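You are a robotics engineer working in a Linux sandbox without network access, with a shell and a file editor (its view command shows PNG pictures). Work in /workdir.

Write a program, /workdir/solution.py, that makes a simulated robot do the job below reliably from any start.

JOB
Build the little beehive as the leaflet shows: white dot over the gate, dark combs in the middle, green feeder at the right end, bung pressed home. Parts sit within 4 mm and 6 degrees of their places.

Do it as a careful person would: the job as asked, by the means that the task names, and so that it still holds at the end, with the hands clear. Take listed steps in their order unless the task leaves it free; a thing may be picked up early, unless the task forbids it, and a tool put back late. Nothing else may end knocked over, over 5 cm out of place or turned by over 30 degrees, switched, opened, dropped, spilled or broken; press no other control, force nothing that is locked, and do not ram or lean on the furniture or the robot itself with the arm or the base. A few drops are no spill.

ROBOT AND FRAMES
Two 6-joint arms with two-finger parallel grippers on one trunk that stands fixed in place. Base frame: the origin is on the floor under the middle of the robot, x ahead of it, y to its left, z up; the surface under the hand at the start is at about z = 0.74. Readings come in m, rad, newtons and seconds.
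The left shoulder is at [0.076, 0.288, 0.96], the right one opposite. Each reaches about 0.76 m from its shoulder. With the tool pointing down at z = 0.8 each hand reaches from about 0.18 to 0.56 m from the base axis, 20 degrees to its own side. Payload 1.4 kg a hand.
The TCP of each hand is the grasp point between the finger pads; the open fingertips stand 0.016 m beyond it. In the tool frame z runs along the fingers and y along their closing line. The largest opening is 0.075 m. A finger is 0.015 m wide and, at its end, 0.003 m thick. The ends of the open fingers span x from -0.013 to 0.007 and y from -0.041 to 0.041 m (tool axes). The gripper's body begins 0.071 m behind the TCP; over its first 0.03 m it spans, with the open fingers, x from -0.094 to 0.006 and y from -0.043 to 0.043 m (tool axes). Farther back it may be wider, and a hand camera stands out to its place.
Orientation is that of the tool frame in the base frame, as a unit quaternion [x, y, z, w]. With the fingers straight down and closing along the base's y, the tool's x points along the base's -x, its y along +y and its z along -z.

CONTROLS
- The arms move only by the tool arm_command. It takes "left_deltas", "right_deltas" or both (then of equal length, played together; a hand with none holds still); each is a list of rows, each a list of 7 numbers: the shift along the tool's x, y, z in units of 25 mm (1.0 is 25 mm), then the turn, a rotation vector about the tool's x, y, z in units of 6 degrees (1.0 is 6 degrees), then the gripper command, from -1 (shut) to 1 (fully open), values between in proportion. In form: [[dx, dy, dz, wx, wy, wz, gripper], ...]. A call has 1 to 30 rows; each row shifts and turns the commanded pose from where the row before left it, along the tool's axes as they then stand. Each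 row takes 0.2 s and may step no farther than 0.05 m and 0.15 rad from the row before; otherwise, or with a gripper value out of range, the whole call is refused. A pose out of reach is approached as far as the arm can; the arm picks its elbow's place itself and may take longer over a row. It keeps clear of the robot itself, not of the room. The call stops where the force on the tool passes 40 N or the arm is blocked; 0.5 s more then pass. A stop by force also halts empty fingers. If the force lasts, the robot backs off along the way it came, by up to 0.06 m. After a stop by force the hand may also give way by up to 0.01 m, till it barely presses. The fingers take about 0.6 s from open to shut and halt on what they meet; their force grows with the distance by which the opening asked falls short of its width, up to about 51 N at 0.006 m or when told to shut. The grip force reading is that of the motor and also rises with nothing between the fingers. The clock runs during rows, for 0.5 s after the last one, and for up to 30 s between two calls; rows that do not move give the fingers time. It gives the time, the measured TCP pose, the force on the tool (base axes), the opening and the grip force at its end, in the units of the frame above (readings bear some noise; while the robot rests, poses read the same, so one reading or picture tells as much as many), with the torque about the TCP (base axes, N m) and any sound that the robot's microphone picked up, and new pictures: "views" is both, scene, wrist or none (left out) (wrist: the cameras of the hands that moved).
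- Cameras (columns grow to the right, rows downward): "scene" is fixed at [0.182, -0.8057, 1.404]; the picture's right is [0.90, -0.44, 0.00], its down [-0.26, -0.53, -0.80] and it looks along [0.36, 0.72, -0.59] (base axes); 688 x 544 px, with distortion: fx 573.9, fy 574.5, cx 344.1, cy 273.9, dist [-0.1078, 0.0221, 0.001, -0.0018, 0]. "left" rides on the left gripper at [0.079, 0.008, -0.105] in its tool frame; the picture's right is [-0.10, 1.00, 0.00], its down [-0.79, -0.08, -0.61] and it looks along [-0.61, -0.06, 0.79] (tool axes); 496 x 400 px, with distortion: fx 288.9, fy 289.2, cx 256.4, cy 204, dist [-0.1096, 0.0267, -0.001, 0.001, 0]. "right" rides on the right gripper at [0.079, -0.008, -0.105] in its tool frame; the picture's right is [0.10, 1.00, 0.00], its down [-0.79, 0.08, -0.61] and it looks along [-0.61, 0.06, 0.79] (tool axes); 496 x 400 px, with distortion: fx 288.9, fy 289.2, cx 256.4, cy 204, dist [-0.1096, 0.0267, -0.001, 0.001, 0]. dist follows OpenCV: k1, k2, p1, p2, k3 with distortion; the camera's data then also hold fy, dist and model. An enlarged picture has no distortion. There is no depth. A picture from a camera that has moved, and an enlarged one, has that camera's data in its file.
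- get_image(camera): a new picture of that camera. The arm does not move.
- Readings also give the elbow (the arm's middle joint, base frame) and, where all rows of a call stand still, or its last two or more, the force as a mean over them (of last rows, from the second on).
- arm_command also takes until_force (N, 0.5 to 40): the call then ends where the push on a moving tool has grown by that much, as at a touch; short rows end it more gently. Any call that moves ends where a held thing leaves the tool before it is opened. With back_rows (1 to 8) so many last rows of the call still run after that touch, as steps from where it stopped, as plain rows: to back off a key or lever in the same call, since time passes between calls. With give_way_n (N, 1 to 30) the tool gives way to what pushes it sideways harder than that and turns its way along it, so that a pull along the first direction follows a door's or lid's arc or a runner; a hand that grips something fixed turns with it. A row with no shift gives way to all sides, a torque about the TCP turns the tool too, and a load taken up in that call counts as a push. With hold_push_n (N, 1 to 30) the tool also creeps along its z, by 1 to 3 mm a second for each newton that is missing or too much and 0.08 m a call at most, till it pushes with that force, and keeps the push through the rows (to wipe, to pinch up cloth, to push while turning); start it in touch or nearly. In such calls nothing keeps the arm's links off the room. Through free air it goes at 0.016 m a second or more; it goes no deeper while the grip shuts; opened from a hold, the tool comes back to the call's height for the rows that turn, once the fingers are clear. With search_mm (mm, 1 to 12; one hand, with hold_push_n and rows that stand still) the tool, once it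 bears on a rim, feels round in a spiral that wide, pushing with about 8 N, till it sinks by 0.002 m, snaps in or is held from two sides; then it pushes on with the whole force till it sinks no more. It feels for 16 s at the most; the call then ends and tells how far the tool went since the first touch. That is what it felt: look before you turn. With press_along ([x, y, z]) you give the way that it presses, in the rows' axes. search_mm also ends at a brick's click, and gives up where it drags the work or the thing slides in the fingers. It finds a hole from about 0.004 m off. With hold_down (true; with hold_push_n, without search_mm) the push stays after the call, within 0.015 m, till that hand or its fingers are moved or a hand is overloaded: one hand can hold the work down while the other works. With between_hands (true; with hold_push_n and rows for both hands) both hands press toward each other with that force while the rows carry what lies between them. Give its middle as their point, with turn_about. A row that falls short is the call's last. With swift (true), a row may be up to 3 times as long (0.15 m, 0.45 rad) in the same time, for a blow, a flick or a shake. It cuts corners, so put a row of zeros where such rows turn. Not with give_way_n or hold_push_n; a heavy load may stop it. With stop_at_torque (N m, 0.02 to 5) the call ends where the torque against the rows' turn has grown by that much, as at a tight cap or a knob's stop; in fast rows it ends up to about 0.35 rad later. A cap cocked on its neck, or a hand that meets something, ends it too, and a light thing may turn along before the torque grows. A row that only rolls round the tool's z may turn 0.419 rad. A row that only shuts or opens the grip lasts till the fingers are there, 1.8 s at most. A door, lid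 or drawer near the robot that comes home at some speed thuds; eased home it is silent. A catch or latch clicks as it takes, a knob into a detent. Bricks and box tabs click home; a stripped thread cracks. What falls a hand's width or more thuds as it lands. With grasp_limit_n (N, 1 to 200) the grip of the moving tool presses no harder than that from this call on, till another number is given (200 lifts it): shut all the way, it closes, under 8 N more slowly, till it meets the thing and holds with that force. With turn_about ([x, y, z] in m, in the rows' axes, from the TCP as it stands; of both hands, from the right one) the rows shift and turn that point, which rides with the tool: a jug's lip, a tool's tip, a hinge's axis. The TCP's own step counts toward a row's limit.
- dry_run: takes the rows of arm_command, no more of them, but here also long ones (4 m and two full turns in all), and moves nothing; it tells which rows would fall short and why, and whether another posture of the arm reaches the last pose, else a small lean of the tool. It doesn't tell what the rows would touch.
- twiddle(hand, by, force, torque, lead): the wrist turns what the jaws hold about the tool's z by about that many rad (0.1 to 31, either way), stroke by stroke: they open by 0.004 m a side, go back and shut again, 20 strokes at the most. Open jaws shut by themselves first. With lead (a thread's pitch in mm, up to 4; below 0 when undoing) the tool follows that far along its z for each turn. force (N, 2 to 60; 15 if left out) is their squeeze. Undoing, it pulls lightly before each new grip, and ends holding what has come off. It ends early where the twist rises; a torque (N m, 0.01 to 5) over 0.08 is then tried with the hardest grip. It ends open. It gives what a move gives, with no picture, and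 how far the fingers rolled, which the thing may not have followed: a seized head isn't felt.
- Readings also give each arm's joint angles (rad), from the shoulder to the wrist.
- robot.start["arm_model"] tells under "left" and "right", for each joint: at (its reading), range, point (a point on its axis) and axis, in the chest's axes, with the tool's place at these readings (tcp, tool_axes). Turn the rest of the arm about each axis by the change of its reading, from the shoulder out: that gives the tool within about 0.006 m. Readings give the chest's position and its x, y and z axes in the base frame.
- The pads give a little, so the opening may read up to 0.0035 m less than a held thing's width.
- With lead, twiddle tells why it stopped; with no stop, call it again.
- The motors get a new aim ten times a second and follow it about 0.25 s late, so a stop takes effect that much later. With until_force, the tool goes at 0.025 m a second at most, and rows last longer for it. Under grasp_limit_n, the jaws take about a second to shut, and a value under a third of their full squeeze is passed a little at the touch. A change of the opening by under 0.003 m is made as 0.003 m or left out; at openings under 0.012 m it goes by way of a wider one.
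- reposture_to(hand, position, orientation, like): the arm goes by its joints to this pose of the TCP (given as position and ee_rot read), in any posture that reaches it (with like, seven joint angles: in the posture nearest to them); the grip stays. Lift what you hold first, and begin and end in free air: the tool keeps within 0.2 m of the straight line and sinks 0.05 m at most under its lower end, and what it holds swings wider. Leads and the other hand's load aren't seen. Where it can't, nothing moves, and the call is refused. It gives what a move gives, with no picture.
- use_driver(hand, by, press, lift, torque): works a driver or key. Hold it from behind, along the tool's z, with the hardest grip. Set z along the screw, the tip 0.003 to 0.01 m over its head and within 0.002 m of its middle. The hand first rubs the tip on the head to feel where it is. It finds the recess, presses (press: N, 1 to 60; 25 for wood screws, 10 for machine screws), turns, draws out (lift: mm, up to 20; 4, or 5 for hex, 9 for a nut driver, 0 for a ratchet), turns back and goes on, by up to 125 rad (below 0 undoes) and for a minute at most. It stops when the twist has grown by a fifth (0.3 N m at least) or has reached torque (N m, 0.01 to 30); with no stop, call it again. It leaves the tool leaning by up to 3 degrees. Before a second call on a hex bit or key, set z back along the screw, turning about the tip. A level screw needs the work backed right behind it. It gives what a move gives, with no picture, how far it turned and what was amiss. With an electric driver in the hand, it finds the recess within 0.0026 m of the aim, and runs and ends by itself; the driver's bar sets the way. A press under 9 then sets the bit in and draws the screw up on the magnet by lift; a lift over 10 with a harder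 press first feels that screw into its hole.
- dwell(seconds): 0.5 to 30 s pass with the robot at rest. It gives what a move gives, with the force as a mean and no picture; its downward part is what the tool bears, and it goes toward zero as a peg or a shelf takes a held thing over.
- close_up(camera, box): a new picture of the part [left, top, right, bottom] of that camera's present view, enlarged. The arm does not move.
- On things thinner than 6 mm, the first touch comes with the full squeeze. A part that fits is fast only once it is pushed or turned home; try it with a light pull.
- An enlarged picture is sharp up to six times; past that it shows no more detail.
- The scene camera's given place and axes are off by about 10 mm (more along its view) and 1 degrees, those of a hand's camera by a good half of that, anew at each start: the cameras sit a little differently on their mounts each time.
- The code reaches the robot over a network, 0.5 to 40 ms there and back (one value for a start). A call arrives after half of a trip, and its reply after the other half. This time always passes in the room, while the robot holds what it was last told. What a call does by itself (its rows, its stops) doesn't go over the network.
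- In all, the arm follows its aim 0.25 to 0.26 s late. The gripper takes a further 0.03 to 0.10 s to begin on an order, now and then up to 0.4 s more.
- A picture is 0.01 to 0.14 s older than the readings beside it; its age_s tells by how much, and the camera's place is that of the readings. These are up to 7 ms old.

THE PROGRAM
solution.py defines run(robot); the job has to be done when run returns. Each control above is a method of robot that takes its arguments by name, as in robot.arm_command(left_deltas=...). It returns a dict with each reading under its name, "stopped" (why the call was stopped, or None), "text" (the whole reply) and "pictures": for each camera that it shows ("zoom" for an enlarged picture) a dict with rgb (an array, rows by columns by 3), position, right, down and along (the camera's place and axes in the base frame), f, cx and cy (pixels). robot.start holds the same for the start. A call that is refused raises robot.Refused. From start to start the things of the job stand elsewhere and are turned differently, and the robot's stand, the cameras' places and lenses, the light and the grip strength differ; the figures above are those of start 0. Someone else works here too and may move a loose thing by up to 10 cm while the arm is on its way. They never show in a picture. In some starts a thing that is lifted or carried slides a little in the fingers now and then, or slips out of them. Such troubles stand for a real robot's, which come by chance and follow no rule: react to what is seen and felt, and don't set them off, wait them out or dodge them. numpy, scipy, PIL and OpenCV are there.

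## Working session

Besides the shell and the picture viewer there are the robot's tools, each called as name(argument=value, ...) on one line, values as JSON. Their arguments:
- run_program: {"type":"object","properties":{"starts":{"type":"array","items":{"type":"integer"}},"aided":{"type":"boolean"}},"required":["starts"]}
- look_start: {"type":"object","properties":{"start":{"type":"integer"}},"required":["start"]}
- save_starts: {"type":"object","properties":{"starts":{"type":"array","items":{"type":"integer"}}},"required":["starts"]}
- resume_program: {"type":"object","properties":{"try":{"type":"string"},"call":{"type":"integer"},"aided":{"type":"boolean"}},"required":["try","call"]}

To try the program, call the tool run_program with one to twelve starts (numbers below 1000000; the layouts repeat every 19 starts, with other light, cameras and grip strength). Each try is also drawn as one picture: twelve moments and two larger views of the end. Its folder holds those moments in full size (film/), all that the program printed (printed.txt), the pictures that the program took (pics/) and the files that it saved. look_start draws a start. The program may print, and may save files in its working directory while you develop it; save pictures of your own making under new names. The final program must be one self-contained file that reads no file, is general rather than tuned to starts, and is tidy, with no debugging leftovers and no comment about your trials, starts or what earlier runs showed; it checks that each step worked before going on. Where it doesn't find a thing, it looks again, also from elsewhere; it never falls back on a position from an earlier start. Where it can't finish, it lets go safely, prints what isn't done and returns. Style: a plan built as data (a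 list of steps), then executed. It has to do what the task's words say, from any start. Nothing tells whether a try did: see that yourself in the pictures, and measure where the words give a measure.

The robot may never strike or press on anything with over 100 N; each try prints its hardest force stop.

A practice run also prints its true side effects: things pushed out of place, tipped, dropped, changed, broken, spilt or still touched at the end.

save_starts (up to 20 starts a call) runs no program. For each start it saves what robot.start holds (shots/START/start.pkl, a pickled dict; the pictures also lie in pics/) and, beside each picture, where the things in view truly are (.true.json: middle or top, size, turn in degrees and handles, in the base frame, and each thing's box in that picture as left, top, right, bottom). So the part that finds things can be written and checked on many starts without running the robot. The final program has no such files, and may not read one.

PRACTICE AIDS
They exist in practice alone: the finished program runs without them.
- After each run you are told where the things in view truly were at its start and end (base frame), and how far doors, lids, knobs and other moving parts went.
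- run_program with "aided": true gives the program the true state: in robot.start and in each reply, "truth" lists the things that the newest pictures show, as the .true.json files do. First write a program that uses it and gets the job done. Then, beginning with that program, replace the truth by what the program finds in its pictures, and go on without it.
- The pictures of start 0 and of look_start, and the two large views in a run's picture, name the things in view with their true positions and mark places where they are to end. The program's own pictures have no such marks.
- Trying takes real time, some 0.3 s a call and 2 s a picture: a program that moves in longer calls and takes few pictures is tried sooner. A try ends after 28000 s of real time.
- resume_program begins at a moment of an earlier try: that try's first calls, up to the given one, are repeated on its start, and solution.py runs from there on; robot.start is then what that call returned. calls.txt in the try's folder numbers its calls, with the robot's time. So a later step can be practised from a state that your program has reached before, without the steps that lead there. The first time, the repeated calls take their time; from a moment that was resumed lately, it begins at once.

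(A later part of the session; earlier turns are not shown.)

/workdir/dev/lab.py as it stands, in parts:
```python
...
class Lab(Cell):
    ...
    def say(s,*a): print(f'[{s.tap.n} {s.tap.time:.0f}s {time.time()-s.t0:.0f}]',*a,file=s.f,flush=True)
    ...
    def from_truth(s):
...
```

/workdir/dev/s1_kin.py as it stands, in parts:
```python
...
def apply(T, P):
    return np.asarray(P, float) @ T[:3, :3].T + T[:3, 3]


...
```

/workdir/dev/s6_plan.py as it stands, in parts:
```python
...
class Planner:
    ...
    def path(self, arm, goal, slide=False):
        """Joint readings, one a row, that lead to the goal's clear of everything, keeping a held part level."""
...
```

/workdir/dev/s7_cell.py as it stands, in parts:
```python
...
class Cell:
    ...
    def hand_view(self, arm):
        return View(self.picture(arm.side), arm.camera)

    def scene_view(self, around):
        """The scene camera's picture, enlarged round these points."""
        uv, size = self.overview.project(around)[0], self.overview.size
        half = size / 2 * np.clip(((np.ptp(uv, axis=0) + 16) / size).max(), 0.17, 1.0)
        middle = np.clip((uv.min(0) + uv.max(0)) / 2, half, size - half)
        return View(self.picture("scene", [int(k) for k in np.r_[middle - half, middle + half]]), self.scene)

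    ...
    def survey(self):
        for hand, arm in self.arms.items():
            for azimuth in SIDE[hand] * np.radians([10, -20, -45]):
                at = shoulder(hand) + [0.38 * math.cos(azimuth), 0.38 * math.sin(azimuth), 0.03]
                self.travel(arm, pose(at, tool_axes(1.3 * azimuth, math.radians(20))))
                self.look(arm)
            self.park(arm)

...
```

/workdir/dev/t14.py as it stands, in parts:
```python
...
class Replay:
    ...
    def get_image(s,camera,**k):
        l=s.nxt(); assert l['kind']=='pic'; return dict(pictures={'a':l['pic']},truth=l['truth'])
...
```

```bash
cd /workdir/dev; cat s5_find.py lab.py fake.py sh.py t17.py t19.py; ls /tmp/*.pkl; ls /workdir/runs /workdir/shots/0 /workdir/shots/0/pics
```

```text
from s4_arm import *  #dev

# ---------------------------------------------------------------- searching pictures by colour

# Lit and shaded looks of each material beside the table: log(red/green), log(blue/green), log(green), and their spreads.
LOOKS = np.array([
    (TABLE, 0, 0, -0.03, 0.05, 0.06, 0.25), (TABLE, -0.03, 0.02, -0.5, 0.06, 0.07, 0.25),
    (PINE, -0.03, -0.07, 0.46, 0.06, 0.07, 0.14), (PINE, 0.04, -0.2, 0, 0.06, 0.07, 0.3),
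    (CORK, 0.08, -0.22, -0.2, 0.08, 0.08, 0.4), (BLUE, -0.6, 0.5, -0.05, 0.13, 0.13, 0.6),
    (YELLOW, -0.06, -0.43, 0.5, 0.07, 0.1, 0.2), (YELLOW, 0.03, -0.65, 0.05, 0.08, 0.12, 0.35),
    (RED, 1.05, 0.05, -1, 0.25, 0.15, 0.5), (GREEN, -0.79, -0.25, 0.29, 0.15, 0.12, 0.3),
    (GREEN, -0.6, -0.3, -0.7, 0.2, 0.15, 0.7), (DARK, 0.22, -0.03, -0.66, 0.08, 0.08, 0.25),
    (DARK, 0.26, -0.18, -1.5, 0.15, 0.15, 0.45), (TEAK, 0.28, -0.2, -0.3, 0.09, 0.07, 0.35),
    (WHITE, -0.14, 0.19, 0.5, 0.07, 0.08, 0.28), (WAX, 0.12, -0.56, -0.6, 0.1, 0.15, 0.55)])


def pixels(lo, hi, step):
    return np.stack(np.meshgrid(np.arange(lo[0], hi[0], step), np.arange(lo[1], hi[1], step)), -1)


def on_table(eye, rays):
    return eye + rays * ((TABLE_Z - eye[2]) / np.minimum(rays[:, 2:], -0.02))


class Colours:
    """Which material each pixel of a view shows, and where the known things leave that unexplained."""
    STEP = 2

    def __init__(self, view, clutter):
        self.view, self.eye = view, view.camera.T[:3, 3]
        uv = pixels((0, 0), view.size, self.STEP)
        self.size, self.rays = uv.shape[:2], view.rays(uv.reshape(-1, 2))
        colour = view.soft[::self.STEP, ::self.STEP].reshape(-1, 3)
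        hidden = cast(self.eye, self.rays, clutter)[0].reshape(self.size).astype(np.float32)
        self.hidden = cv2.erode(hidden, np.ones((5, 5))).ravel()
        inner = (np.abs(on_table(self.eye, self.rays)[:, :2] - [0.64, 0.05]) < [0.28, 0.55]).all(1)
        bare = inner & np.isinf(self.hidden) & (suits(tones(colour), TABLE) > 0.6)
        c = np.log(colour + 12) - np.log((np.median(colour[bare], 0) if bare.sum() > 300 else [138, 120, 97]) + np.array(12))
        c = np.c_[c[:, 0] - c[:, 1], c[:, 2] - c[:, 1], c[:, 1]]
        like = np.zeros((BAR + 1, len(c)), np.float32)
        for stuff, *look in LOOKS:
            like[int(stuff)] = np.maximum(like[int(stuff)], np.exp(-0.5 * (((c - look[:3]) / look[3:]) ** 2).sum(1)))
        self.like = like / (like.max(0) + 0.02)
        self.like[BAR] = self.like[[PINE, GREEN, DARK]].max(0)
        self.like[ANY] = 0.4
        self.explain([])

    def explain(self, known):
        t, stuff, _, _ = cast(self.eye, self.rays, known)
        self.near = np.minimum(t + 0.01, self.hidden)
        self.gain = self.like - np.maximum(self.like[stuff, np.arange(len(t))], 0.4)
        self.gain[ANY], self.gain[TABLE] = 0.0, 0.6 * np.where(np.isinf(t), self.gain[TABLE], 0.0)

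    def rate(self, P, stuff, table=None):
        """For points (..., n, 3): how much better their materials suit the picture than what is known."""
        uv, z = self.view.project(P)
        cell = np.clip(np.rint(uv / self.STEP).astype(int), 0, np.array(self.size[::-1]) - 1)
        index = cell[..., 1] * self.size[1] + cell[..., 0]
        seen = self.view.inside(uv, 0) & (z > 0.02) & (np.linalg.norm(P - self.eye, axis=-1) < self.near[index])
        return (self.gain if table is None else table)[stuff, index] * seen

    def template(self, shape, T):
        """Points that the view would show of a shape and of the table round it, their materials and their area."""
        uv = self.view.project(apply(T, shape.corners))[0]
        lo, hi = uv.min(0), uv.max(0)
        step = math.sqrt(np.prod(hi - lo)) / 22
        grid = pixels(lo - 3 * step, hi + 3 * step, step)
        rays = self.view.rays(grid.reshape(-1, 2))
        t, stuff, _, who = cast(self.eye, rays, [Body("", shape, T)])
        near = cv2.dilate((who == 0).reshape(grid.shape[:2]).astype(np.uint8), np.ones((5, 5))).ravel() > 0
        P = np.where((who == 0)[:, None], self.eye + np.minimum(t, 9)[:, None] * rays, on_table(self.eye, rays))
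        area = (step * np.linalg.norm(T[:3, 3] - self.eye) / self.view.f[0]) ** 2
        return P[near], np.where(who == 0, stuff, TABLE)[near], area

    def score(self, shape, T):
        """The mean gain over what a shape would cover."""
        P, stuff, _ = self.template(shape, T)
        return self.rate(P, stuff).sum() / max((stuff > TABLE).sum(), 1)

    def candidates(self, shape, rest, turns, centre, reach, count=3):
        """The likeliest poses of a shape that stands as `rest` does, within reach of a point."""
        step = max(0.005, shape.radius / 12)

        def poses(xy, yaws):
            return [flat(*xy, 0, yaw) @ rest for yaw in yaws]

        def shifts(half, pitch):
            return np.pad(pixels(-half, half + pitch / 2, pitch).reshape(-1, 2), ((0, 0), (0, 1)))

        yaws = np.arange(0, 2 * math.pi / turns, math.radians(10))
        parts = [self.template(shape, T)[:2] for T in poses(centre, yaws[::3])]
        P, stuff = (np.concatenate(each) for each in zip(*parts))
        few = np.random.default_rng(0).permutation(len(P))[:260]
        grid = shifts(np.array(reach), 1.5 * step)
        rough = self.rate(P[few] + grid[:, None], stuff[few]).sum(1)
        found, near = [], shifts(np.full(2, 4 * step), step)
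        for _ in range(count):
            peak = grid[rough.argmax()]
            rough[np.linalg.norm(grid - peak, axis=1) < 5 * step] = -np.inf
            options = []
            for T in poses(centre + peak[:2], yaws):
                P, stuff, area = self.template(shape, T)
                gain = area * self.rate(P + near[:, None], stuff).sum(1)
                options.append((gain.max(), shifted(T, near[gain.argmax()])))
            found.append(max(options, key=lambda option: option[0]))
        return sorted(found, key=lambda option: -option[0])
# development harness
from s7_cell import *
from dv import overlay, wire
import pickle, time, traceback
np.set_printoptions(precision=1,suppress=True,linewidth=200)
MM=np.array([1e3,1e3,1e3,57.3,57.3,57.3])
NM={'hive floor':'floor','hive box':'box','crown board':'crown board','hive roof':'roof','cork bung':'bung','entrance gate':'gate','gate block':'gate block','frame rack':'rack','foundation frame':'foundation','comb frame':'comb','frame feeder':'feeder','leaflet':'leaflet'}
def fm(T): return f'({T[0,3]*1000:.0f},{T[1,3]*1000:.0f},{T[2,3]*1000:.0f},{math.degrees(yaw_of(T)):.0f})'
def show(part,r):
    if r is None: return 'NONE'
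    k=part.kind; o=''
    def gr(h,g): return f"{h[0]}{math.degrees(math.acos(-k.G[g][2,2])):.0f}{'s' if k.slide[g] else ''}{np.round(k.G[g][:2,3]*1e3).astype(int)}"
    for m in r:
        if m[0]=='take': o+=gr(m[1],m[2])+(f'~{math.degrees(m[3]):.0f}' if m[3] else '')
        if m[0]=='put': o+='>'+fm(m[1])
        if m[0]=='pass': o+='='+fm(m[1])+gr(m[2],m[3])
    return o
class Tap:
    """records all calls"""
    def __init__(s,robot): s.r=robot; s.start=robot.start; s.Refused=robot.Refused; s.log=[]; s.n=0; s.truth={}; s.time=0; s.spent=0
    def __getattr__(s,name):
        def f(**k):
            t=time.time(); r=getattr(s.r,name)(**k); s.n+=1; s.time=r.get('time_s',s.time); s.spent+=time.time()-t
            s.log.append((name,k,{a:b for a,b in r.items() if a!='pictures'}))
            odd={a:b for a,b in r.items() if not a.startswith(('left','right','chest','time','truth','text','pictures','taken')) and 'times;' not in a and b}
            if odd: s.say('REPLY',odd)
            if r.get('truth'): s.truth=r['truth']
            return r
        return f
class Lab(Cell):
    def __init__(s,robot):
        s.f=open('log.txt','w'); s.n=0; s.t0=time.time(); s.tap=Tap(robot); s.tap.say=s.say; super().__init__(s.tap)
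    def say(s,*a): print(f'[{s.tap.n} {s.tap.time:.0f}s {time.time()-s.t0:.0f}]',*a,file=s.f,flush=True)
    def note(s,tag,*w):
        if tag=='fit':
            F,views,rated,bad=w
            s.snaps=getattr(s,'snaps',[])+[(s.n+k,v.camera.T,v.camera.name,v.f,v.c,v.dist,[(p.name,p.T) for p in s.parts+s.robot_bodies()]) for k,v in enumerate(views)]
            for v in views: cv2.imwrite(f'r{s.n:03d}.jpg',v.rgb[...,::-1],[1,95]); cv2.imwrite(f'o{s.n:03d}.jpg',overlay(v,F.edges)[...,::-1]); s.n+=1
            moved=[f'{b.name[:4]}{twist(st,b.local)*MM}' for b,st in zip(F.free,F.start) if gap(st,b.local)[0]>.002 or gap(st,b.local)[1]>.025]
            s.say(f'  o{s.n-len(views)}',' '.join(f'{p.name[:3]}:{q:.1f}/{n}' for p,(q,n) in rated.items() if n>=10 and (q<.6 or isinstance(p.parent,Arm))),*moved,'BAD' if bad else '',*[p.name for p in bad])
        elif tag=='route': s.say('ROUTE',w[0].name,fm(w[0].T),show(*w),f'{s.planner.last:.1f}')
        elif len(w)>2 and isinstance(w[-1],Part):
            s.say(tag,*[x*MM if x.shape==(6,) else x for x in w[:-2]],'| err',s.err(*w[-2:]))
        else: s.say(tag,*[x*MM if isinstance(x,np.ndarray) and x.shape==(6,) else x for x in w])
    def true(s,p):
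        c=apply(p.T,p.shape.centre); T=[t for t in s.tap.truth if NM.get(t['name'])==p.name]
        return min(T,key=lambda t:np.linalg.norm(t['centre']-c)) if T else None
    def err(s,p,o):
        a,b=s.true(p),s.true(o)
        if not a or not b: return ''
        d=(apply(p.T,p.shape.centre)-apply(o.T,o.shape.centre))-(np.array(a['centre'])-b['centre'])
        return f"{d@o.T[:3,:3]*1e3} t{a['tilt']}"
    def keep(s):
        d={k:v for k,v in s.__dict__.items() if k not in('f','tap','robot','t0','last','n')}
        for a in s.arms.values(): a.robot=a.on_reply=None
        pickle.dump(d,open(f'state{s.tap.n}.pkl','wb'))
        for a in s.arms.values(): a.robot,a.on_reply=s.tap,s.on_reply
    @classmethod
    def restore(cls,robot,path):
        s=cls.__new__(cls); s.__dict__.update(pickle.load(open(path,'rb'))); s.f=open('log.txt','w'); s.n=0; s.t0=time.time(); s.robot=s.tap=Tap(robot); s.tap.say=s.say; s.tap.n=int(path.split('state')[-1][:-4])
        for a in s.arms.values(): a.robot,a.on_reply=s.tap,s.on_reply
        return s
    def from_truth(s):
        for arm in s.arms.values(): s.park(arm)
        v=View(s.picture('scene'),s.scene); T=list(s.tap.truth); have={t['name'] for t in T}; T+=[t for t in s.tap.start['truth'] if t['name'] not in have]
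        s.say([t['name'] for t in T])
        for t in sorted(T,key=lambda t:t['name'] not in('frame rack','gate block')):
            if t['name'] in NM:
                n=NM[t['name']]; s.add(n,flat(*t['centre'][:2],t['foot_top_z'][0],math.radians(t['yaw'])),FLAT,s.part('rack') if n in('comb','foundation','feeder') else s.part('gate block') if n=='gate' else None)
        if not any(p.name=='leaflet' for p in s.parts):
            c=Colours(v,s.robot_bodies()).candidates(s.kinds['leaflet'].shape,pose((0,0,.74)),1,np.array([.85,.05]),(.25,.4)); s.add('leaflet',c[0][1],FLAT*400)
        s.say([p.name for p in s.parts]); s.fit([v]); s.planner.map_table()
    def save(s):
        s.say('robot calls took',round(s.tap.spent)); pickle.dump((s.tap.start,[(n,k,{a:b for a,b in r.items() if a!='pictures'}) for n,k,r in s.tap.log]),open('log.pkl','wb')); pickle.dump(s.snaps,open('snaps.pkl','wb'))
# kinematic stand-in: no pictures, friction dead band
from lab import *
from dv import start
import sys
class Fake:
    Refused=Exception
    def __init__(s,st):
        s.start=st; s.q={h:joints_of(h,st[h+'_joint angles']) for h in SIDE}; s.cmd={h:fk(h,s.q[h]) for h in SIDE}; s.gap={h:.075 for h in SIDE}; s.t=0; s.cell=None
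    def arm_command(s,**k):
        for h in SIDE:
            a=s.cell.arms[h]
            for row in k.get(h+'_deltas',[]):
                assert np.linalg.norm(row[:3])<=2 and np.linalg.norm(row[3:6])*math.radians(6)<=.15
                s.cmd[h]=s.cmd[h]@nudge(np.r_[np.array(row[:3])*.025,np.array(row[3:6])*math.radians(6)]); aim=ik(h,s.cmd[h])[0]
                if a.held: aim=aim-a.effort(s.q[h],a.push+(a.servo.x[30]>0)*a.held.kind.weight*UP)
                f=np.array([5,17,15,12,10,11])/1e3; s.q[h]=np.clip(s.q[h],aim-f,aim+f); s.t+=.2
                s.gap[h]=(row[6]+1)/2*.075 if row[6]>-1 else s.cell.width
        r={'stopped':None,'time_s':s.t}
        for h in SIDE:
            q=s.q[h]; g=-SIDE[h]; T=fk(h,q)
            r.update({h+'_joint angles':[g*q[0],q[1],0,q[2],q[3],g*q[4]+math.pi/2,g*q[5]],h+'_position':T[:3,3],h+'_ee_rot':Rotation.from_matrix(T[:3,:3]).as_quat(),h+'_finger_gap':s.gap[h]})
        return r
class Blind(Lab):
    def look(s,*a,**k): pass
    def close_on(s,arm,part,g,G): s.width=part.kind.width[g]; super().close_on(arm,part,g,G)
def make(n):
    st,T=start(n); f=Fake(st); c=f.cell=Blind(f); c.f=open(f'/tmp/fake{n}.txt','w'); c.snaps=[]
    for t in sorted(T,key=lambda t:t['name'] not in('frame rack','gate block')):
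        if t['name'] in NM and t['name']!='leaflet':
            k=NM[t['name']]; c.add(k,flat(*t['centre'][:2],t['foot_top_z'][0],math.radians(t['yaw'])),FLAT,c.part('rack') if k in('comb','foundation','feeder') else c.part('gate block') if k=='gate' else None)
    c.add('leaflet',pickle.load(open('/tmp/leaf.pkl','rb'))[n],FLAT); c.planner.map_table()
    return c
if __name__=='__main__':
  for n in eval(sys.argv[1]):
    t=time.time()
    try:
        c=make(n)
        for a in c.arms.values(): c.park(a)
        c.survey(); c.steps=leaflet_steps(); c.choose_site(c.steps)
        for step in c.steps:
            for k in range(4):
                if c.done(step): break
                c.advance(step)
        print(n,'ok',[s.name for s in c.steps if not c.done(s)],c.tap.n,round(time.time()-t))
    except Exception: print(n,traceback.format_exc()[-700:])
import sys,cv2
sys.path.insert(0,'/workdir/dev')
from sheet import sheet
run=sys.argv[1]; idx=eval(sys.argv[2]); cols=int(sys.argv[3]) if len(sys.argv)>3 else 3; w=int(sys.argv[4]) if len(sys.argv)>4 else 520
import glob
run=glob.glob(f'/workdir/runs/{run}*')[0]
sheet([(i,cv2.imread(f'{run}/o{i:03d}.jpg')[...,::-1]) for i in idx if glob.glob(f'{run}/o{i:03d}.jpg')],'/tmp/s.png',cols,w)
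from dv import *
from s5_find import *
S=eval(sys.argv[1]); out={}; ims=[]
LE=leaflet_shape(); RK=rack_shape(True)
for s in S:
    t0=time.time(); st,v,parts,arms,F=calibrated(s)
    rob=[b for a in arms for b in [a]+a.fingers+a.limbs]; known=[]; o=f'{s} '
    C=Colours(v,rob)
    for name,shape,turns,z in [('leaflet',LE,1,0),('hive box',0,1,0),('hive roof',0,2,0),('frame rack',RK,2,0),('hive floor',0,1,0),('crown board',0,2,0),('entrance gate',0,2,.006),('gate block',0,2,0),('cork bung',0,36,0)]:
        shape=shape or SH[name]
        c=C.candidates(shape,pose((0,0,.74+z)),turns,np.array([.62 if name!='leaflet' else .85,.05]),(.36,.62) if name!='leaflet' else (.25,.4))
        T=c[0][1]; b=Body(name,shape,T); sc=C.score(shape,T)
        if name=='leaflet':
            B=Belief(); B.reset(b,spread((15,15,.3),(.05,.05,6))); F=B.fit([v],[b],[b]+parts+rob); out[s]=b.T; o+=f'L {b.T[:2,3]} {math.degrees(yaw_of(b.T)):.0f} q{F.quality()[0]:.2f} '; C=Colours(v,rob+[b]); leaf=b
        else:
            known.append(b); C.explain(known); t=[p for p in parts if p.name==name]
            if t: o+=f"| {name[-4:]} {np.linalg.norm(T[:2,3]-t[0].T[:2,3])*1e3:.0f} {math.degrees(wrap(yaw_of(T)-yaw_of(t[0].T),2*math.pi/turns)):.0f} {sc:.2f} {c[1][0]/c[0][0]:.1f}"
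    print(o,f'{time.time()-t0:.0f}s',flush=True); ims.append((s,wire(v,known+[leaf],1)))
pickle.dump(out,open('/tmp/leaf.pkl','wb')); sheet(ims[:9],'/tmp/s.png',3,520)
from dv import *
from s6_plan import *
t0=time.time(); K=make_kinds(); print('kinds',time.time()-t0,{k:len(v.G) for k,v in K.items() if hasattr(v,'G')})
NM={'hive floor':'floor','hive box':'box','crown board':'crown board','hive roof':'roof','cork bung':'bung','entrance gate':'gate','gate block':'gate block','frame rack':'rack','foundation frame':'foundation','comb frame':'comb','frame feeder':'feeder'}
leaf=pickle.load(open('/tmp/leaf.pkl','rb')); leaf[6]=flat(.88,.1,.74,-1.57)
ROOM=[Body('table',Shape([block((250,1150),(-650,800),(600,740),TABLE)],.5),np.eye(4)),Body('beam',Shape([block((-100,170),(-420,420),(800,925),BLACK),block((-300,1200),(-800,-630),(0,1200),ANY)],.5),np.eye(4))]
def slot(k): return flat(.034*(k-3.5),.017,.028,0)
PL=[('floor',np.eye(4)),('gate',flat(0,-.068,.016,0)),('box',flat(0,.017,.016,0)),('comb',slot(3)),('comb',slot(4)),('foundation',slot(1)),('foundation',slot(2)),('foundation',slot(5)),('feeder',slot(6)),('crown board',flat(0,.017,.126,0)),('bung',flat(0,.017,.136,0)),('roof',flat(0,.017,.11,0))]
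def world(s):
    st,T=start(s); B=Belief(); arms={h:Arm(h,FakeRobot(st),B,None) for h in SIDE}
    parts=[Part(NM[b.name],K[NM[b.name]],b.T) for b in truebodies(T)]+[Part('leaflet',K['leaflet'],leaf[s])]
    P=Planner(arms,ROOM,parts); P.map_table(); pool=list(parts); jobs=[]
    for n,pl in PL:
        c=[p for p in pool if p.name==n]
        if c: pool.remove(c[0]); jobs.append((c[0],pl))
        else: print('missing',n)
    return P,jobs
def fm(T): return f'({T[0,3]*100:.0f},{T[1,3]*100:.0f},{math.degrees(yaw_of(T)):.0f})'
def show(part,r):
    if r is None: return 'NONE'
    k=part.kind; o=''
    def gr(h,g): return f"{h[0]}{math.degrees(math.acos(-k.G[g][2,2])):.0f}{'s' if k.slide[g] else ''}"
    for m in r:
        if m[0]=='take': o+=gr(m[1],m[2])+(f'~{math.degrees(m[3]):.0f}' if m[3] else '')
        if m[0]=='put': o+='>'
        if m[0]=='pass': o+='='+gr(m[2],m[3])
    return o
if __name__=='__main__':
  for s in eval(sys.argv[1]):
    t0=time.time(); P,jobs=world(s); site=P.site(jobs); t1=time.time()
    o=f'{s} {fm(jobs[0][0].T)}->{fm(site)} room {P.room_left*1e3:.0f} |'
    for p,pl in jobs:
        r=P.route(p,site@pl); o+=f' {p.name[:2]}:{show(p,r)}'+(f'{P.last:.0f}' if r else ''); p.T=site@pl
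    print(o,f'{t1-t0:.0f}+{time.time()-t1:.0f}s',flush=True)
/tmp/arm1.pkl
/tmp/arm11.pkl
/tmp/col.pkl
/tmp/floorcams.pkl
/tmp/hands.pkl
/tmp/leaf.pkl
/workdir/runs:
002_start0
003_start0
004_start10
005_start10
006_start1
006_start11
007_start12
007_start4
008_start4
009_start9
010_start11
010_start2
011_start11
011_start2
012_start10
012_start11
013_start10

/workdir/shots/0:
pics
start.pkl

/workdir/shots/0/pics:
000_left.json
000_left.png
000_left.true.json
000_right.json
000_right.png
000_right.true.json
000_scene.json
000_scene.png
000_scene.true.json
```

```bash
cd /workdir; cat dev/dv.py dev/sheet.py; cat > solution.py <<'EOF'
import sys,os; sys.path.insert(0,'/workdir/dev')
from lab import *
class X(Lab):
    rec=[]
    def picture(s,camera,box=None):
        reply = s.robot.get_image(camera=camera) if box is None else s.robot.close_up(camera=camera, box=box)
        s.rec.append((camera,box,dict(reply),s.lastreply)); return next(iter(reply["pictures"].values()))
    def on_reply(s,r): s.lastreply={k:v for k,v in r.items() if k!='pictures'}; super().on_reply(r)
    def look(s,arm): s.hand_view(arm)
    def fit(s,*a,**k): pass
def run(robot):
    c=X(robot); c.snaps=[]
    try:
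        c.from_truth()
        for p in c.parts:
            if p.name in('floor','box','rack','gate block','bung','crown board','roof'):
                c.scene_view(np.vstack([apply(p.T,p.shape.corners)+d for d in ([.015,.015,.02],[-.015,-.015,0])]))
        c.survey()
    except Exception: c.say(traceback.format_exc())
    finally: pickle.dump((robot.start,c.rec),open('rec.pkl','wb'))
EOF
```

```text
# offline helpers
from s4_arm import *
import pickle, json, sys, time
from sheet import sheet
np.set_printoptions(precision=2,suppress=True,linewidth=170)
SH={'hive floor':floor_shape(),'hive box':box_shape(),'crown board':crown_shape(),'hive roof':roof_shape(),'cork bung':bung_shape(),'entrance gate':gate_shape(),'gate block':holder_shape(),'frame rack':rack_shape(),
 'foundation frame':frame_shape(PINE,1),'comb frame':frame_shape(DARK,9),'frame feeder':feeder_shape()}
def truebodies(truth):
    return [Body(t['name'],SH[t['name']],flat(*t['centre'][:2],t['foot_top_z'][0],math.radians(t['yaw']))) for t in truth if t['name'] in SH]
def overlay(v,E,k=2,sig=1.5,rad=11):
    im=cv2.resize(v.rgb,None,fx=k,fy=k,interpolation=cv2.INTER_CUBIC)
    for e in E:
        if e.view is not v: continue
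        uv=v.project(apply(e.body.T,e.points))[0]
        w=e.pull(sig)[1] if hasattr(e,'score') else np.ones(e.count)
        for (u,vv),ww in zip(uv,w): cv2.circle(im,(int(((u+.5)*k-.5)*8),int(((vv+.5)*k-.5)*8)),rad,(0,220,0) if ww>.5 else (255,0,255),-1,cv2.LINE_AA,3)
    return im
def wire(v,bodies,k=2,im=None,col=(255,0,255),allb=None):
    if im is None: im=cv2.resize(v.rgb,None,fx=k,fy=k,interpolation=cv2.INTER_CUBIC)
    for b in bodies:
        uv,z=v.project(apply(b.T,b.shape.verts))
        for i,j in b.shape.edges[:,:2]:
            if min(z[i],z[j])>.02: cv2.line(im,tuple((((uv[i]+.5)*k-.5)*8).astype(int)),tuple((((uv[j]+.5)*k-.5)*8).astype(int)),col,1,cv2.LINE_AA,3)
    return im
def load(run): return [l for l in pickle.load(open(f'/workdir/runs/{run}/log.pkl','rb')) if l['kind']=='pic']
def start(s):
    st=pickle.load(open(f'/workdir/shots/{s}/start.pkl','rb')); d={}
    for c in ['scene','left','right']:
        for t in json.load(open(f'/workdir/shots/{s}/pics/000_{c}.true.json'))['things']: d[t['name'],tuple(t['centre'])]=t
    return st,list(d.values())
class FakeRobot:
    def __init__(s,st): s.start=st
def calibrated(s):
    st,T=start(s); B=Belief(); cam=Body('scene',None,camera_pose(st['pictures']['scene'])); B.reset(cam,spread((10,10,18),1.2))
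    arms=[Arm(h,FakeRobot(st),B,None) for h in SIDE]; v=View(st['pictures']['scene'],cam); parts=truebodies(T)
    table=Body('table',Shape([block((250,1100),(-700,800),(700,740),TABLE)],.05),np.eye(4))
    rob=[b for a in arms for b in [a]+a.fingers+a.limbs]
    F=B.fit([v],parts,parts+[table]+rob); B.absorb(F)
    return st,v,parts,arms,F
import pickle,sys,cv2,numpy as np
def sheet(ims,path,cols=3,w=520):
    h=int(w*0.8); rows=(len(ims)+cols-1)//cols
    S=np.zeros((rows*h,cols*w,3),np.uint8)
    for i,(tag,im) in enumerate(ims):
        k=min(w/im.shape[1],h/im.shape[0]); im=cv2.resize(im,None,fx=k,fy=k,interpolation=cv2.INTER_AREA if k<1 else cv2.INTER_CUBIC)[:h,:w].copy()
        cv2.putText(im,str(tag),(4,16),0,.55,(255,255,0),1)
        S[i//cols*h:i//cols*h+im.shape[0],i%cols*w:i%cols*w+im.shape[1]]=im
    cv2.imwrite(path,S[...,::-1])
if __name__=='__main__':
    L=[l for l in pickle.load(open(sys.argv[1]+'/log.pkl','rb')) if l['kind']=='pic']
    idx=eval(sys.argv[2]); 
    sheet([(f"{i} {L[i]['cam']} {L[i]['tag']}",L[i]['pic']['rgb']) for i in idx if i<len(L)],'/tmp/s.png',int(sys.argv[3]) if len(sys.argv)>3 else 3,int(sys.argv[4]) if len(sys.argv)>4 else 520)
    print(len(L))
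```

run_program(starts=[19,20,21,22,23,24,25,26,27,28], aided=true)

```text
start 19: the program ran to its end; ended at 83 s after 30 calls; force stops 0; side effects: none; picture: runs/014_start19/film.png
truly, at the start (base frame, m): hive floor middle [0.608, 0.014, 0.758], turned -86.0 degrees; entrance gate middle [0.429, 0.048, 0.765], turned -120.0 degrees; hive box middle [0.709, 0.323, 0.795], turned -7.0 degrees; foundation frame middle [0.411, -0.193, 0.797], turned -92.0 degrees; foundation frame middle [0.407, -0.316, 0.797], turned -92.0 degrees; comb frame middle [0.409, -0.234, 0.797], turned -92.0 degrees; comb frame middle [0.404, -0.398, 0.797], turned -92.0 degrees; foundation frame middle [0.405, -0.357, 0.797], turned -92.0 degrees; frame feeder middle [0.408, -0.275, 0.797], turned -92.0 degrees; crown board middle [0.431, 0.3, 0.752], turned -94.0 degrees; hive roof middle [0.608, -0.347, 0.785], turned -82.0 degrees; cork bung middle [0.41, -0.062, 0.755], turned -102.0 degrees; frame rack middle [0.407, -0.295, 0.789], turned -92.0 degrees; gate block middle [0.429, 0.048, 0.748], turned -120.0 degrees
truly, at the end (base frame, m): hive floor middle [0.608, 0.014, 0.758], turned -86.0 degrees; entrance gate middle [0.429, 0.048, 0.765], turned -120.0 degrees; hive box middle [0.709, 0.323, 0.795], turned -7.0 degrees; foundation frame middle [0.411, -0.193, 0.797], turned -92.0 degrees; foundation frame middle [0.407, -0.316, 0.797], turned -92.0 degrees; comb frame middle [0.409, -0.234, 0.797], turned -92.0 degrees; comb frame middle [0.404, -0.398, 0.797], turned -92.0 degrees; foundation frame middle [0.405, -0.357, 0.797], turned -92.0 degrees; frame feeder middle [0.408, -0.275, 0.797], turned -92.0 degrees; crown board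 middle [0.431, 0.3, 0.752], turned -94.0 degrees; hive roof middle [0.608, -0.347, 0.785], turned -82.0 degrees; cork bung middle [0.41, -0.062, 0.755], turned -102.0 degrees; frame rack middle [0.407, -0.295, 0.789], turned -92.0 degrees; gate block middle [0.429, 0.048, 0.748], turned -120.0 degrees

start 20: the program ran to its end; ended at 86 s after 30 calls; force stops 0; side effects: none; picture: runs/014_start20/film.png
truly, at the start (base frame, m): hive floor middle [0.567, -0.016, 0.758], turned 9.0 degrees; entrance gate middle [0.359, 0.118, 0.765], turned -87.0 degrees; hive box middle [0.586, 0.338, 0.795], turned 88.0 degrees; foundation frame middle [0.362, -0.202, 0.797], turned -88.0 degrees; foundation frame middle [0.366, -0.325, 0.797], turned -88.0 degrees; comb frame middle [0.363, -0.243, 0.797], turned -88.0 degrees; comb frame middle [0.369, -0.407, 0.797], turned -88.0 degrees; foundation frame middle [0.368, -0.366, 0.797], turned -88.0 degrees; frame feeder middle [0.365, -0.284, 0.797], turned -88.0 degrees; crown board middle [0.396, 0.323, 0.752], turned -88.0 degrees; hive roof middle [0.582, -0.344, 0.785], turned -79.0 degrees; cork bung middle [0.353, -0.035, 0.755], turned 42.0 degrees; frame rack middle [0.365, -0.305, 0.789], turned -88.0 degrees; gate block middle [0.359, 0.118, 0.748], turned -87.0 degrees
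truly, at the end (base frame, m): hive floor middle [0.567, -0.016, 0.758], turned 9.0 degrees; entrance gate middle [0.359, 0.118, 0.765], turned -87.0 degrees; hive box middle [0.586, 0.338, 0.795], turned 88.0 degrees; foundation frame middle [0.362, -0.202, 0.797], turned -88.0 degrees; foundation frame middle [0.366, -0.325, 0.797], turned -88.0 degrees; comb frame middle [0.363, -0.243, 0.797], turned -88.0 degrees; comb frame middle [0.369, -0.407, 0.797], turned -88.0 degrees; foundation frame middle [0.368, -0.366, 0.797], turned -88.0 degrees; frame feeder middle [0.365, -0.284, 0.797], turned -88.0 degrees; crown board middle [0.396, 0.323, 0.752], turned -88.0 degrees; hive roof middle [0.582, -0.344, 0.785], turned -79.0 degrees; cork bung middle [0.353, -0.035, 0.755], turned 42.0 degrees; gate block middle [0.359, 0.118, 0.748], turned -87.0 degrees; frame rack middle [0.365, -0.305, 0.789], turned -88.0 degrees

start 21: the program ran to its end; ended at 70 s after 27 calls; force stops 0; side effects: none; picture: runs/014_start21/film.png
truly, at the start (base frame, m): hive floor middle [0.616, 0.057, 0.758], turned -80.0 degrees; entrance gate middle [0.412, 0.152, 0.765], turned -94.0 degrees; hive box middle [0.713, 0.446, 0.795], turned -137.0 degrees; foundation frame middle [0.404, -0.167, 0.797], turned -91.0 degrees; foundation frame middle [0.402, -0.29, 0.797], turned -91.0 degrees; comb frame middle [0.404, -0.208, 0.797], turned -91.0 degrees; comb frame middle [0.401, -0.372, 0.797], turned -91.0 degrees; foundation frame middle [0.402, -0.331, 0.797], turned -91.0 degrees; frame feeder middle [0.403, -0.249, 0.797], turned -91.0 degrees; crown board middle [0.471, 0.355, 0.752], turned -98.0 degrees; hive roof middle [0.619,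 -0.284, 0.785], turned -94.0 degrees; cork bung middle [0.368, -0.006, 0.755], turned -134.0 degrees; gate block middle [0.412, 0.152, 0.748], turned -94.0 degrees; frame rack middle [0.403, -0.27, 0.789], turned -91.0 degrees
truly, at the end (base frame, m): hive floor middle [0.616, 0.057, 0.758], turned -80.0 degrees; entrance gate middle [0.412, 0.152, 0.765], turned -94.0 degrees; hive box middle [0.713, 0.446, 0.795], turned -137.0 degrees; foundation frame middle [0.404, -0.167, 0.797], turned -91.0 degrees; foundation frame middle [0.402, -0.29, 0.797], turned -91.0 degrees; comb frame middle [0.404, -0.208, 0.797], turned -91.0 degrees; comb frame middle [0.401, -0.372, 0.797], turned -91.0 degrees; foundation frame middle [0.402, -0.331, 0.797], turned -91.0 degrees; frame feeder middle [0.403, -0.249, 0.797], turned -91.0 degrees; crown board middle [0.471, 0.355, 0.752], turned -98.0 degrees; hive roof middle [0.619, -0.284, 0.785], turned -94.0 degrees; cork bung middle [0.368, -0.006, 0.755], turned -134.0 degrees; frame rack middle [0.403, -0.27, 0.789], turned -91.0 degrees; gate block middle [0.412, 0.152, 0.748], turned -94.0 degrees

start 22: the program ran to its end; ended at 69 s after 27 calls; force stops 0; side effects: none; picture: runs/014_start22/film.png
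truly, at the start (base frame, m): hive floor middle [0.652, 0.007, 0.758], turned -95.0 degrees; entrance gate middle [0.479, 0.104, 0.765], turned -86.0 degrees; hive box middle [0.699, 0.39, 0.795], turned 89.0 degrees; foundation frame middle [0.451, -0.131, 0.797], turned -90.0 degrees; foundation frame middle [0.45, -0.254, 0.797], turned -90.0 degrees; comb frame middle [0.45, -0.172, 0.797], turned -90.0 degrees; comb frame middle [0.449, -0.336, 0.797], turned -90.0 degrees; foundation frame middle [0.449, -0.295, 0.797], turned -90.0 degrees; frame feeder middle [0.45, -0.213, 0.797], turned -90.0 degrees; crown board middle [0.505, 0.386, 0.752], turned -103.0 degrees; hive roof middle [0.819, -0.305, 0.785], turned -2.0 degrees; cork bung middle [0.402, -0.002, 0.755], turned -118.0 degrees; gate block middle [0.479, 0.104, 0.748], turned -86.0 degrees; frame rack middle [0.45, -0.233, 0.789], turned -90.0 degrees
truly, at the end (base frame, m): hive floor middle [0.652, 0.007, 0.758], turned -95.0 degrees; entrance gate middle [0.479, 0.104, 0.765], turned -86.0 degrees; hive box middle [0.699, 0.39, 0.795], turned 89.0 degrees; foundation frame middle [0.451, -0.131, 0.797], turned -90.0 degrees; foundation frame middle [0.45, -0.254, 0.797], turned -90.0 degrees; comb frame middle [0.45, -0.172, 0.797], turned -90.0 degrees; comb frame middle [0.449, -0.336, 0.797], turned -90.0 degrees; foundation frame middle [0.449, -0.295, 0.797], turned -90.0 degrees; frame feeder middle [0.45, -0.213, 0.797], turned -90.0 degrees; crown board middle [0.505, 0.386, 0.752], turned -103.0 degrees; hive roof middle [0.819, -0.305, 0.785], turned -2.0 degrees; cork bung middle [0.402, -0.002, 0.755], turned -118.0 degrees; frame rack middle [0.45, -0.233, 0.789], turned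 -90.0 degrees; gate block middle [0.479, 0.104, 0.748], turned -86.0 degrees

start 23: the program ran to its end; ended at 68 s after 27 calls; force stops 0; side effects: none; picture: runs/014_start23/film.png
truly, at the start (base frame, m): hive floor middle [0.67, 0.003, 0.758], turned 98.0 degrees; entrance gate middle [0.472, 0.191, 0.765], turned -118.0 degrees; hive box middle [0.7, 0.332, 0.795], turned 70.0 degrees; foundation frame middle [0.462, -0.134, 0.797], turned -93.0 degrees; foundation frame middle [0.455, -0.257, 0.797], turned -93.0 degrees; comb frame middle [0.46, -0.175, 0.797], turned -93.0 degrees; comb frame middle [0.451, -0.339, 0.797], turned -93.0 degrees; foundation frame middle [0.453, -0.298, 0.797], turned -93.0 degrees; frame feeder middle [0.458, -0.216, 0.797], turned -93.0 degrees; crown board middle [0.471, 0.385, 0.752], turned -80.0 degrees; hive roof middle [0.702, -0.339, 0.785], turned 90.0 degrees; cork bung middle [0.437, -0.005, 0.755], turned 174.0 degrees; gate block middle [0.472, 0.191, 0.748], turned -118.0 degrees; frame rack middle [0.457, -0.236, 0.789], turned -93.0 degrees
truly, at the end (base frame, m): hive floor middle [0.67, 0.003, 0.758], turned 98.0 degrees; entrance gate middle [0.472, 0.191, 0.765], turned -118.0 degrees; hive box middle [0.7, 0.332, 0.795], turned 70.0 degrees; foundation frame middle [0.462, -0.134, 0.797], turned -93.0 degrees; foundation frame middle [0.455, -0.257, 0.797], turned -93.0 degrees; comb frame middle [0.46, -0.175, 0.797], turned -93.0 degrees; comb frame middle [0.451, -0.339, 0.797], turned -93.0 degrees; foundation frame middle [0.453, -0.298, 0.797], turned -93.0 degrees; frame feeder middle [0.458, -0.216, 0.797], turned -93.0 degrees; crown board middle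 [0.471, 0.385, 0.752], turned -80.0 degrees; hive roof middle [0.702, -0.339, 0.785], turned 90.0 degrees; cork bung middle [0.437, -0.005, 0.755], turned 174.0 degrees; gate block middle [0.472, 0.191, 0.748], turned -118.0 degrees; frame rack middle [0.457, -0.236, 0.789], turned -93.0 degrees

start 24: the program ran to its end; ended at 79 s after 29 calls; force stops 0; side effects: none; picture: runs/014_start24/film.png
truly, at the start (base frame, m): hive floor middle [0.615, 0.051, 0.758], turned -88.0 degrees; entrance gate middle [0.426, 0.059, 0.765], turned -83.0 degrees; hive box middle [0.61, 0.371, 0.795], turned -83.0 degrees; foundation frame middle [0.422, -0.15, 0.797], turned -96.0 degrees; foundation frame middle [0.409, -0.272, 0.797], turned -96.0 degrees; comb frame middle [0.418, -0.191, 0.797], turned -96.0 degrees; comb frame middle [0.4, -0.354, 0.797], turned -96.0 degrees; foundation frame middle [0.405, -0.313, 0.797], turned -96.0 degrees; frame feeder middle [0.413, -0.232, 0.797], turned -96.0 degrees; crown board middle [0.415, 0.339, 0.752], turned -94.0 degrees; hive roof middle [0.657, -0.375, 0.785], turned 124.0 degrees; cork bung middle [0.431, -0.026, 0.755], turned -151.0 degrees; gate block middle [0.426, 0.059, 0.748], turned -83.0 degrees; frame rack middle [0.411, -0.252, 0.789], turned -96.0 degrees
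truly, at the end (base frame, m): hive floor middle [0.615, 0.051, 0.758], turned -88.0 degrees; entrance gate middle [0.426, 0.059, 0.765], turned -83.0 degrees; hive box middle [0.61, 0.371, 0.795], turned -83.0 degrees; foundation frame middle [0.422, -0.15, 0.797], turned -96.0 degrees; foundation frame middle [0.409, -0.272, 0.797], turned -96.0 degrees; comb frame middle [0.418, -0.191, 0.797], turned -96.0 degrees; comb frame middle [0.4, -0.354, 0.797], turned -96.0 degrees; foundation frame middle [0.405, -0.313, 0.797], turned -96.0 degrees; frame feeder middle [0.413, -0.232, 0.797], turned -96.0 degrees; crown board middle [0.415, 0.339, 0.752], turned -94.0 degrees; hive roof middle [0.657, -0.375, 0.785], turned 124.0 degrees; cork bung middle [0.431, -0.026, 0.755], turned -151.0 degrees; frame rack middle [0.411, -0.252, 0.789], turned -96.0 degrees

start 25: the program ran to its end; ended at 80 s after 29 calls; force stops 0; side effects: none; picture: runs/014_start25/film.png
truly, at the start (base frame, m): hive floor middle [0.616, 0.04, 0.758], turned -83.0 degrees; entrance gate middle [0.446, 0.116, 0.765], turned -87.0 degrees; hive box middle [0.707, 0.456, 0.795], turned 13.0 degrees; foundation frame middle [0.403, -0.16, 0.797], turned -90.0 degrees; foundation frame middle [0.403, -0.283, 0.797], turned -90.0 degrees; comb frame middle [0.403, -0.201, 0.797], turned -90.0 degrees; comb frame middle [0.403, -0.365, 0.797], turned -90.0 degrees; foundation frame middle [0.403, -0.324, 0.797], turned -90.0 degrees; frame feeder middle [0.403, -0.242, 0.797], turned -90.0 degrees; crown board middle [0.462, 0.406, 0.752], turned -82.0 degrees; hive roof middle [0.6, -0.27, 0.785], turned -79.0 degrees; cork bung middle [0.42, -0.024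, 0.755], turned -63.0 degrees; gate block middle [0.446, 0.116, 0.748], turned -87.0 degrees; frame rack middle [0.403, -0.262, 0.789], turned -90.0 degrees
truly, at the end (base frame, m): hive floor middle [0.616, 0.04, 0.758], turned -83.0 degrees; entrance gate middle [0.446, 0.116, 0.765], turned -87.0 degrees; hive box middle [0.707, 0.456, 0.795], turned 13.0 degrees; foundation frame middle [0.403, -0.16, 0.797], turned -90.0 degrees; foundation frame middle [0.403, -0.283, 0.797], turned -90.0 degrees; comb frame middle [0.403, -0.201, 0.797], turned -90.0 degrees; comb frame middle [0.403, -0.365, 0.797], turned -90.0 degrees; foundation frame middle [0.403, -0.324, 0.797], turned -90.0 degrees; frame feeder middle [0.403, -0.242, 0.797], turned -90.0 degrees; crown board middle [0.462, 0.406, 0.752], turned -82.0 degrees; hive roof middle [0.6, -0.27, 0.785], turned -79.0 degrees; cork bung middle [0.42, -0.024, 0.755], turned -63.0 degrees; frame rack middle [0.403, -0.262, 0.789], turned -90.0 degrees

start 26: the program ran to its end; ended at 66 s after 27 calls; force stops 0; side effects: none; picture: runs/014_start26/film.png
truly, at the start (base frame, m): hive floor middle [0.581, 0.208, 0.758], turned -84.0 degrees; entrance gate middle [0.379, 0.235, 0.765], turned -93.0 degrees; hive box middle [0.669, 0.513, 0.795], turned -94.0 degrees; foundation frame middle [0.433, -0.017, 0.797], turned -87.0 degrees; foundation frame middle [0.439, -0.14, 0.797], turned -87.0 degrees; comb frame middle [0.435, -0.058, 0.797], turned -87.0 degrees; comb frame middle [0.444, -0.222, 0.797], turned -87.0 degrees; foundation frame middle [0.442, -0.181, 0.797], turned -87.0 degrees; frame feeder middle [0.437, -0.099, 0.797], turned -87.0 degrees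; crown board middle [0.464, 0.574, 0.752], turned -107.0 degrees; hive roof middle [0.654, -0.131, 0.785], turned 103.0 degrees; cork bung middle [0.391, 0.064, 0.755], turned 34.0 degrees; gate block middle [0.379, 0.235, 0.748], turned -93.0 degrees; frame rack middle [0.438, -0.119, 0.789], turned -87.0 degrees
truly, at the end (base frame, m): hive floor middle [0.581, 0.208, 0.758], turned -84.0 degrees; entrance gate middle [0.379, 0.235, 0.765], turned -93.0 degrees; hive box middle [0.669, 0.513, 0.795], turned -94.0 degrees; foundation frame middle [0.433, -0.017, 0.797], turned -87.0 degrees; foundation frame middle [0.439, -0.14, 0.797], turned -87.0 degrees; comb frame middle [0.435, -0.058, 0.797], turned -87.0 degrees; comb frame middle [0.444, -0.222, 0.797], turned -87.0 degrees; foundation frame middle [0.442, -0.181, 0.797], turned -87.0 degrees; frame feeder middle [0.437, -0.099, 0.797], turned -87.0 degrees; crown board middle [0.464, 0.574, 0.752], turned -107.0 degrees; hive roof middle [0.654, -0.131, 0.785], turned 103.0 degrees; cork bung middle [0.391, 0.064, 0.755], turned 34.0 degrees; gate block middle [0.379, 0.235, 0.748], turned -93.0 degrees

start 27: the program ran to its end; ended at 68 s after 27 calls; force stops 0; side effects: none; picture: runs/014_start27/film.png
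truly, at the start (base frame, m): hive floor middle [0.664, 0.054, 0.758], turned -88.0 degrees; entrance gate middle [0.48, 0.104, 0.765], turned -88.0 degrees; hive box middle [0.737, 0.383, 0.795], turned 59.0 degrees; foundation frame middle [0.526, -0.189, 0.797], turned -93.0 degrees; foundation frame middle [0.52, -0.312, 0.797], turned -93.0 degrees; comb frame middle [0.524, -0.23, 0.797], turned -93.0 degrees; comb frame middle [0.516, -0.394, 0.797], turned -93.0 degrees; foundation frame middle [0.518, -0.353, 0.797], turned -93.0 degrees; frame feeder middle [0.522, -0.271, 0.797], turned -93.0 degrees; crown board middle [0.528, 0.34, 0.752], turned -90.0 degrees; hive roof middle [0.785, -0.306, 0.785], turned 175.0 degrees; cork bung middle [0.478, -0.085, 0.755], turned 69.0 degrees; gate block middle [0.48, 0.104, 0.748], turned -88.0 degrees; frame rack middle [0.521, -0.292, 0.789], turned -93.0 degrees
truly, at the end (base frame, m): hive floor middle [0.664, 0.054, 0.758], turned -88.0 degrees; entrance gate middle [0.48, 0.104, 0.765], turned -88.0 degrees; hive box middle [0.737, 0.383, 0.795], turned 59.0 degrees; foundation frame middle [0.526, -0.189, 0.797], turned -93.0 degrees; foundation frame middle [0.52, -0.312, 0.797], turned -93.0 degrees; comb frame middle [0.524, -0.23, 0.797], turned -93.0 degrees; comb frame middle [0.516, -0.394, 0.797], turned -93.0 degrees; foundation frame middle [0.518, -0.353, 0.797], turned -93.0 degrees; frame feeder middle [0.522, -0.271, 0.797], turned -93.0 degrees; crown board middle [0.528, 0.34, 0.752], turned -90.0 degrees; hive roof middle [0.785, -0.306, 0.785], turned 175.0 degrees; cork bung middle [0.478, -0.085, 0.755], turned 69.0 degrees; frame rack middle [0.521, -0.292, 0.789], turned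 -93.0 degrees

start 28: the program ran to its end; ended at 88 s after 30 calls; force stops 0; side effects: none; picture: runs/014_start28/film.png
truly, at the start (base frame, m): hive floor middle [0.539, 0.1, 0.758], turned -85.0 degrees; entrance gate middle [0.378, 0.164, 0.765], turned -89.0 degrees; hive box middle [0.641, 0.508, 0.795], turned -140.0 degrees; foundation frame middle [0.374, -0.1, 0.797], turned -86.0 degrees; foundation frame middle [0.383, -0.222, 0.797], turned -86.0 degrees; comb frame middle [0.377, -0.141, 0.797], turned -86.0 degrees; comb frame middle [0.389, -0.304, 0.797], turned -86.0 degrees; foundation frame middle [0.386, -0.263, 0.797], turned -86.0 degrees; frame feeder middle [0.38, -0.182, 0.797], turned -86.0 degrees; crown board middle [0.362, 0.379, 0.752], turned -88.0 degrees; hive roof middle [0.652, -0.267, 0.785], turned 7.0 degrees; cork bung middle [0.365, 0.043, 0.755], turned -30.0 degrees; frame rack middle [0.382, -0.202, 0.789], turned -86.0 degrees; gate block middle [0.378, 0.164, 0.748], turned -89.0 degrees
truly, at the end (base frame, m): hive floor middle [0.539, 0.1, 0.758], turned -85.0 degrees; entrance gate middle [0.378, 0.164, 0.765], turned -89.0 degrees; hive box middle [0.641, 0.508, 0.795], turned -140.0 degrees; foundation frame middle [0.374, -0.1, 0.797], turned -86.0 degrees; foundation frame middle [0.383, -0.222, 0.797], turned -86.0 degrees; comb frame middle [0.377, -0.141, 0.797], turned -86.0 degrees; comb frame middle [0.389, -0.304, 0.797], turned -86.0 degrees; foundation frame middle [0.386, -0.263, 0.797], turned -86.0 degrees; frame feeder middle [0.38, -0.182, 0.797], turned -86.0 degrees; crown board middle [0.362, 0.379, 0.752], turned -88.0 degrees; hive roof middle [0.652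, -0.267, 0.785], turned 7.0 degrees; cork bung middle [0.365, 0.043, 0.755], turned -30.0 degrees; gate block middle [0.378, 0.164, 0.748], turned -89.0 degrees
```

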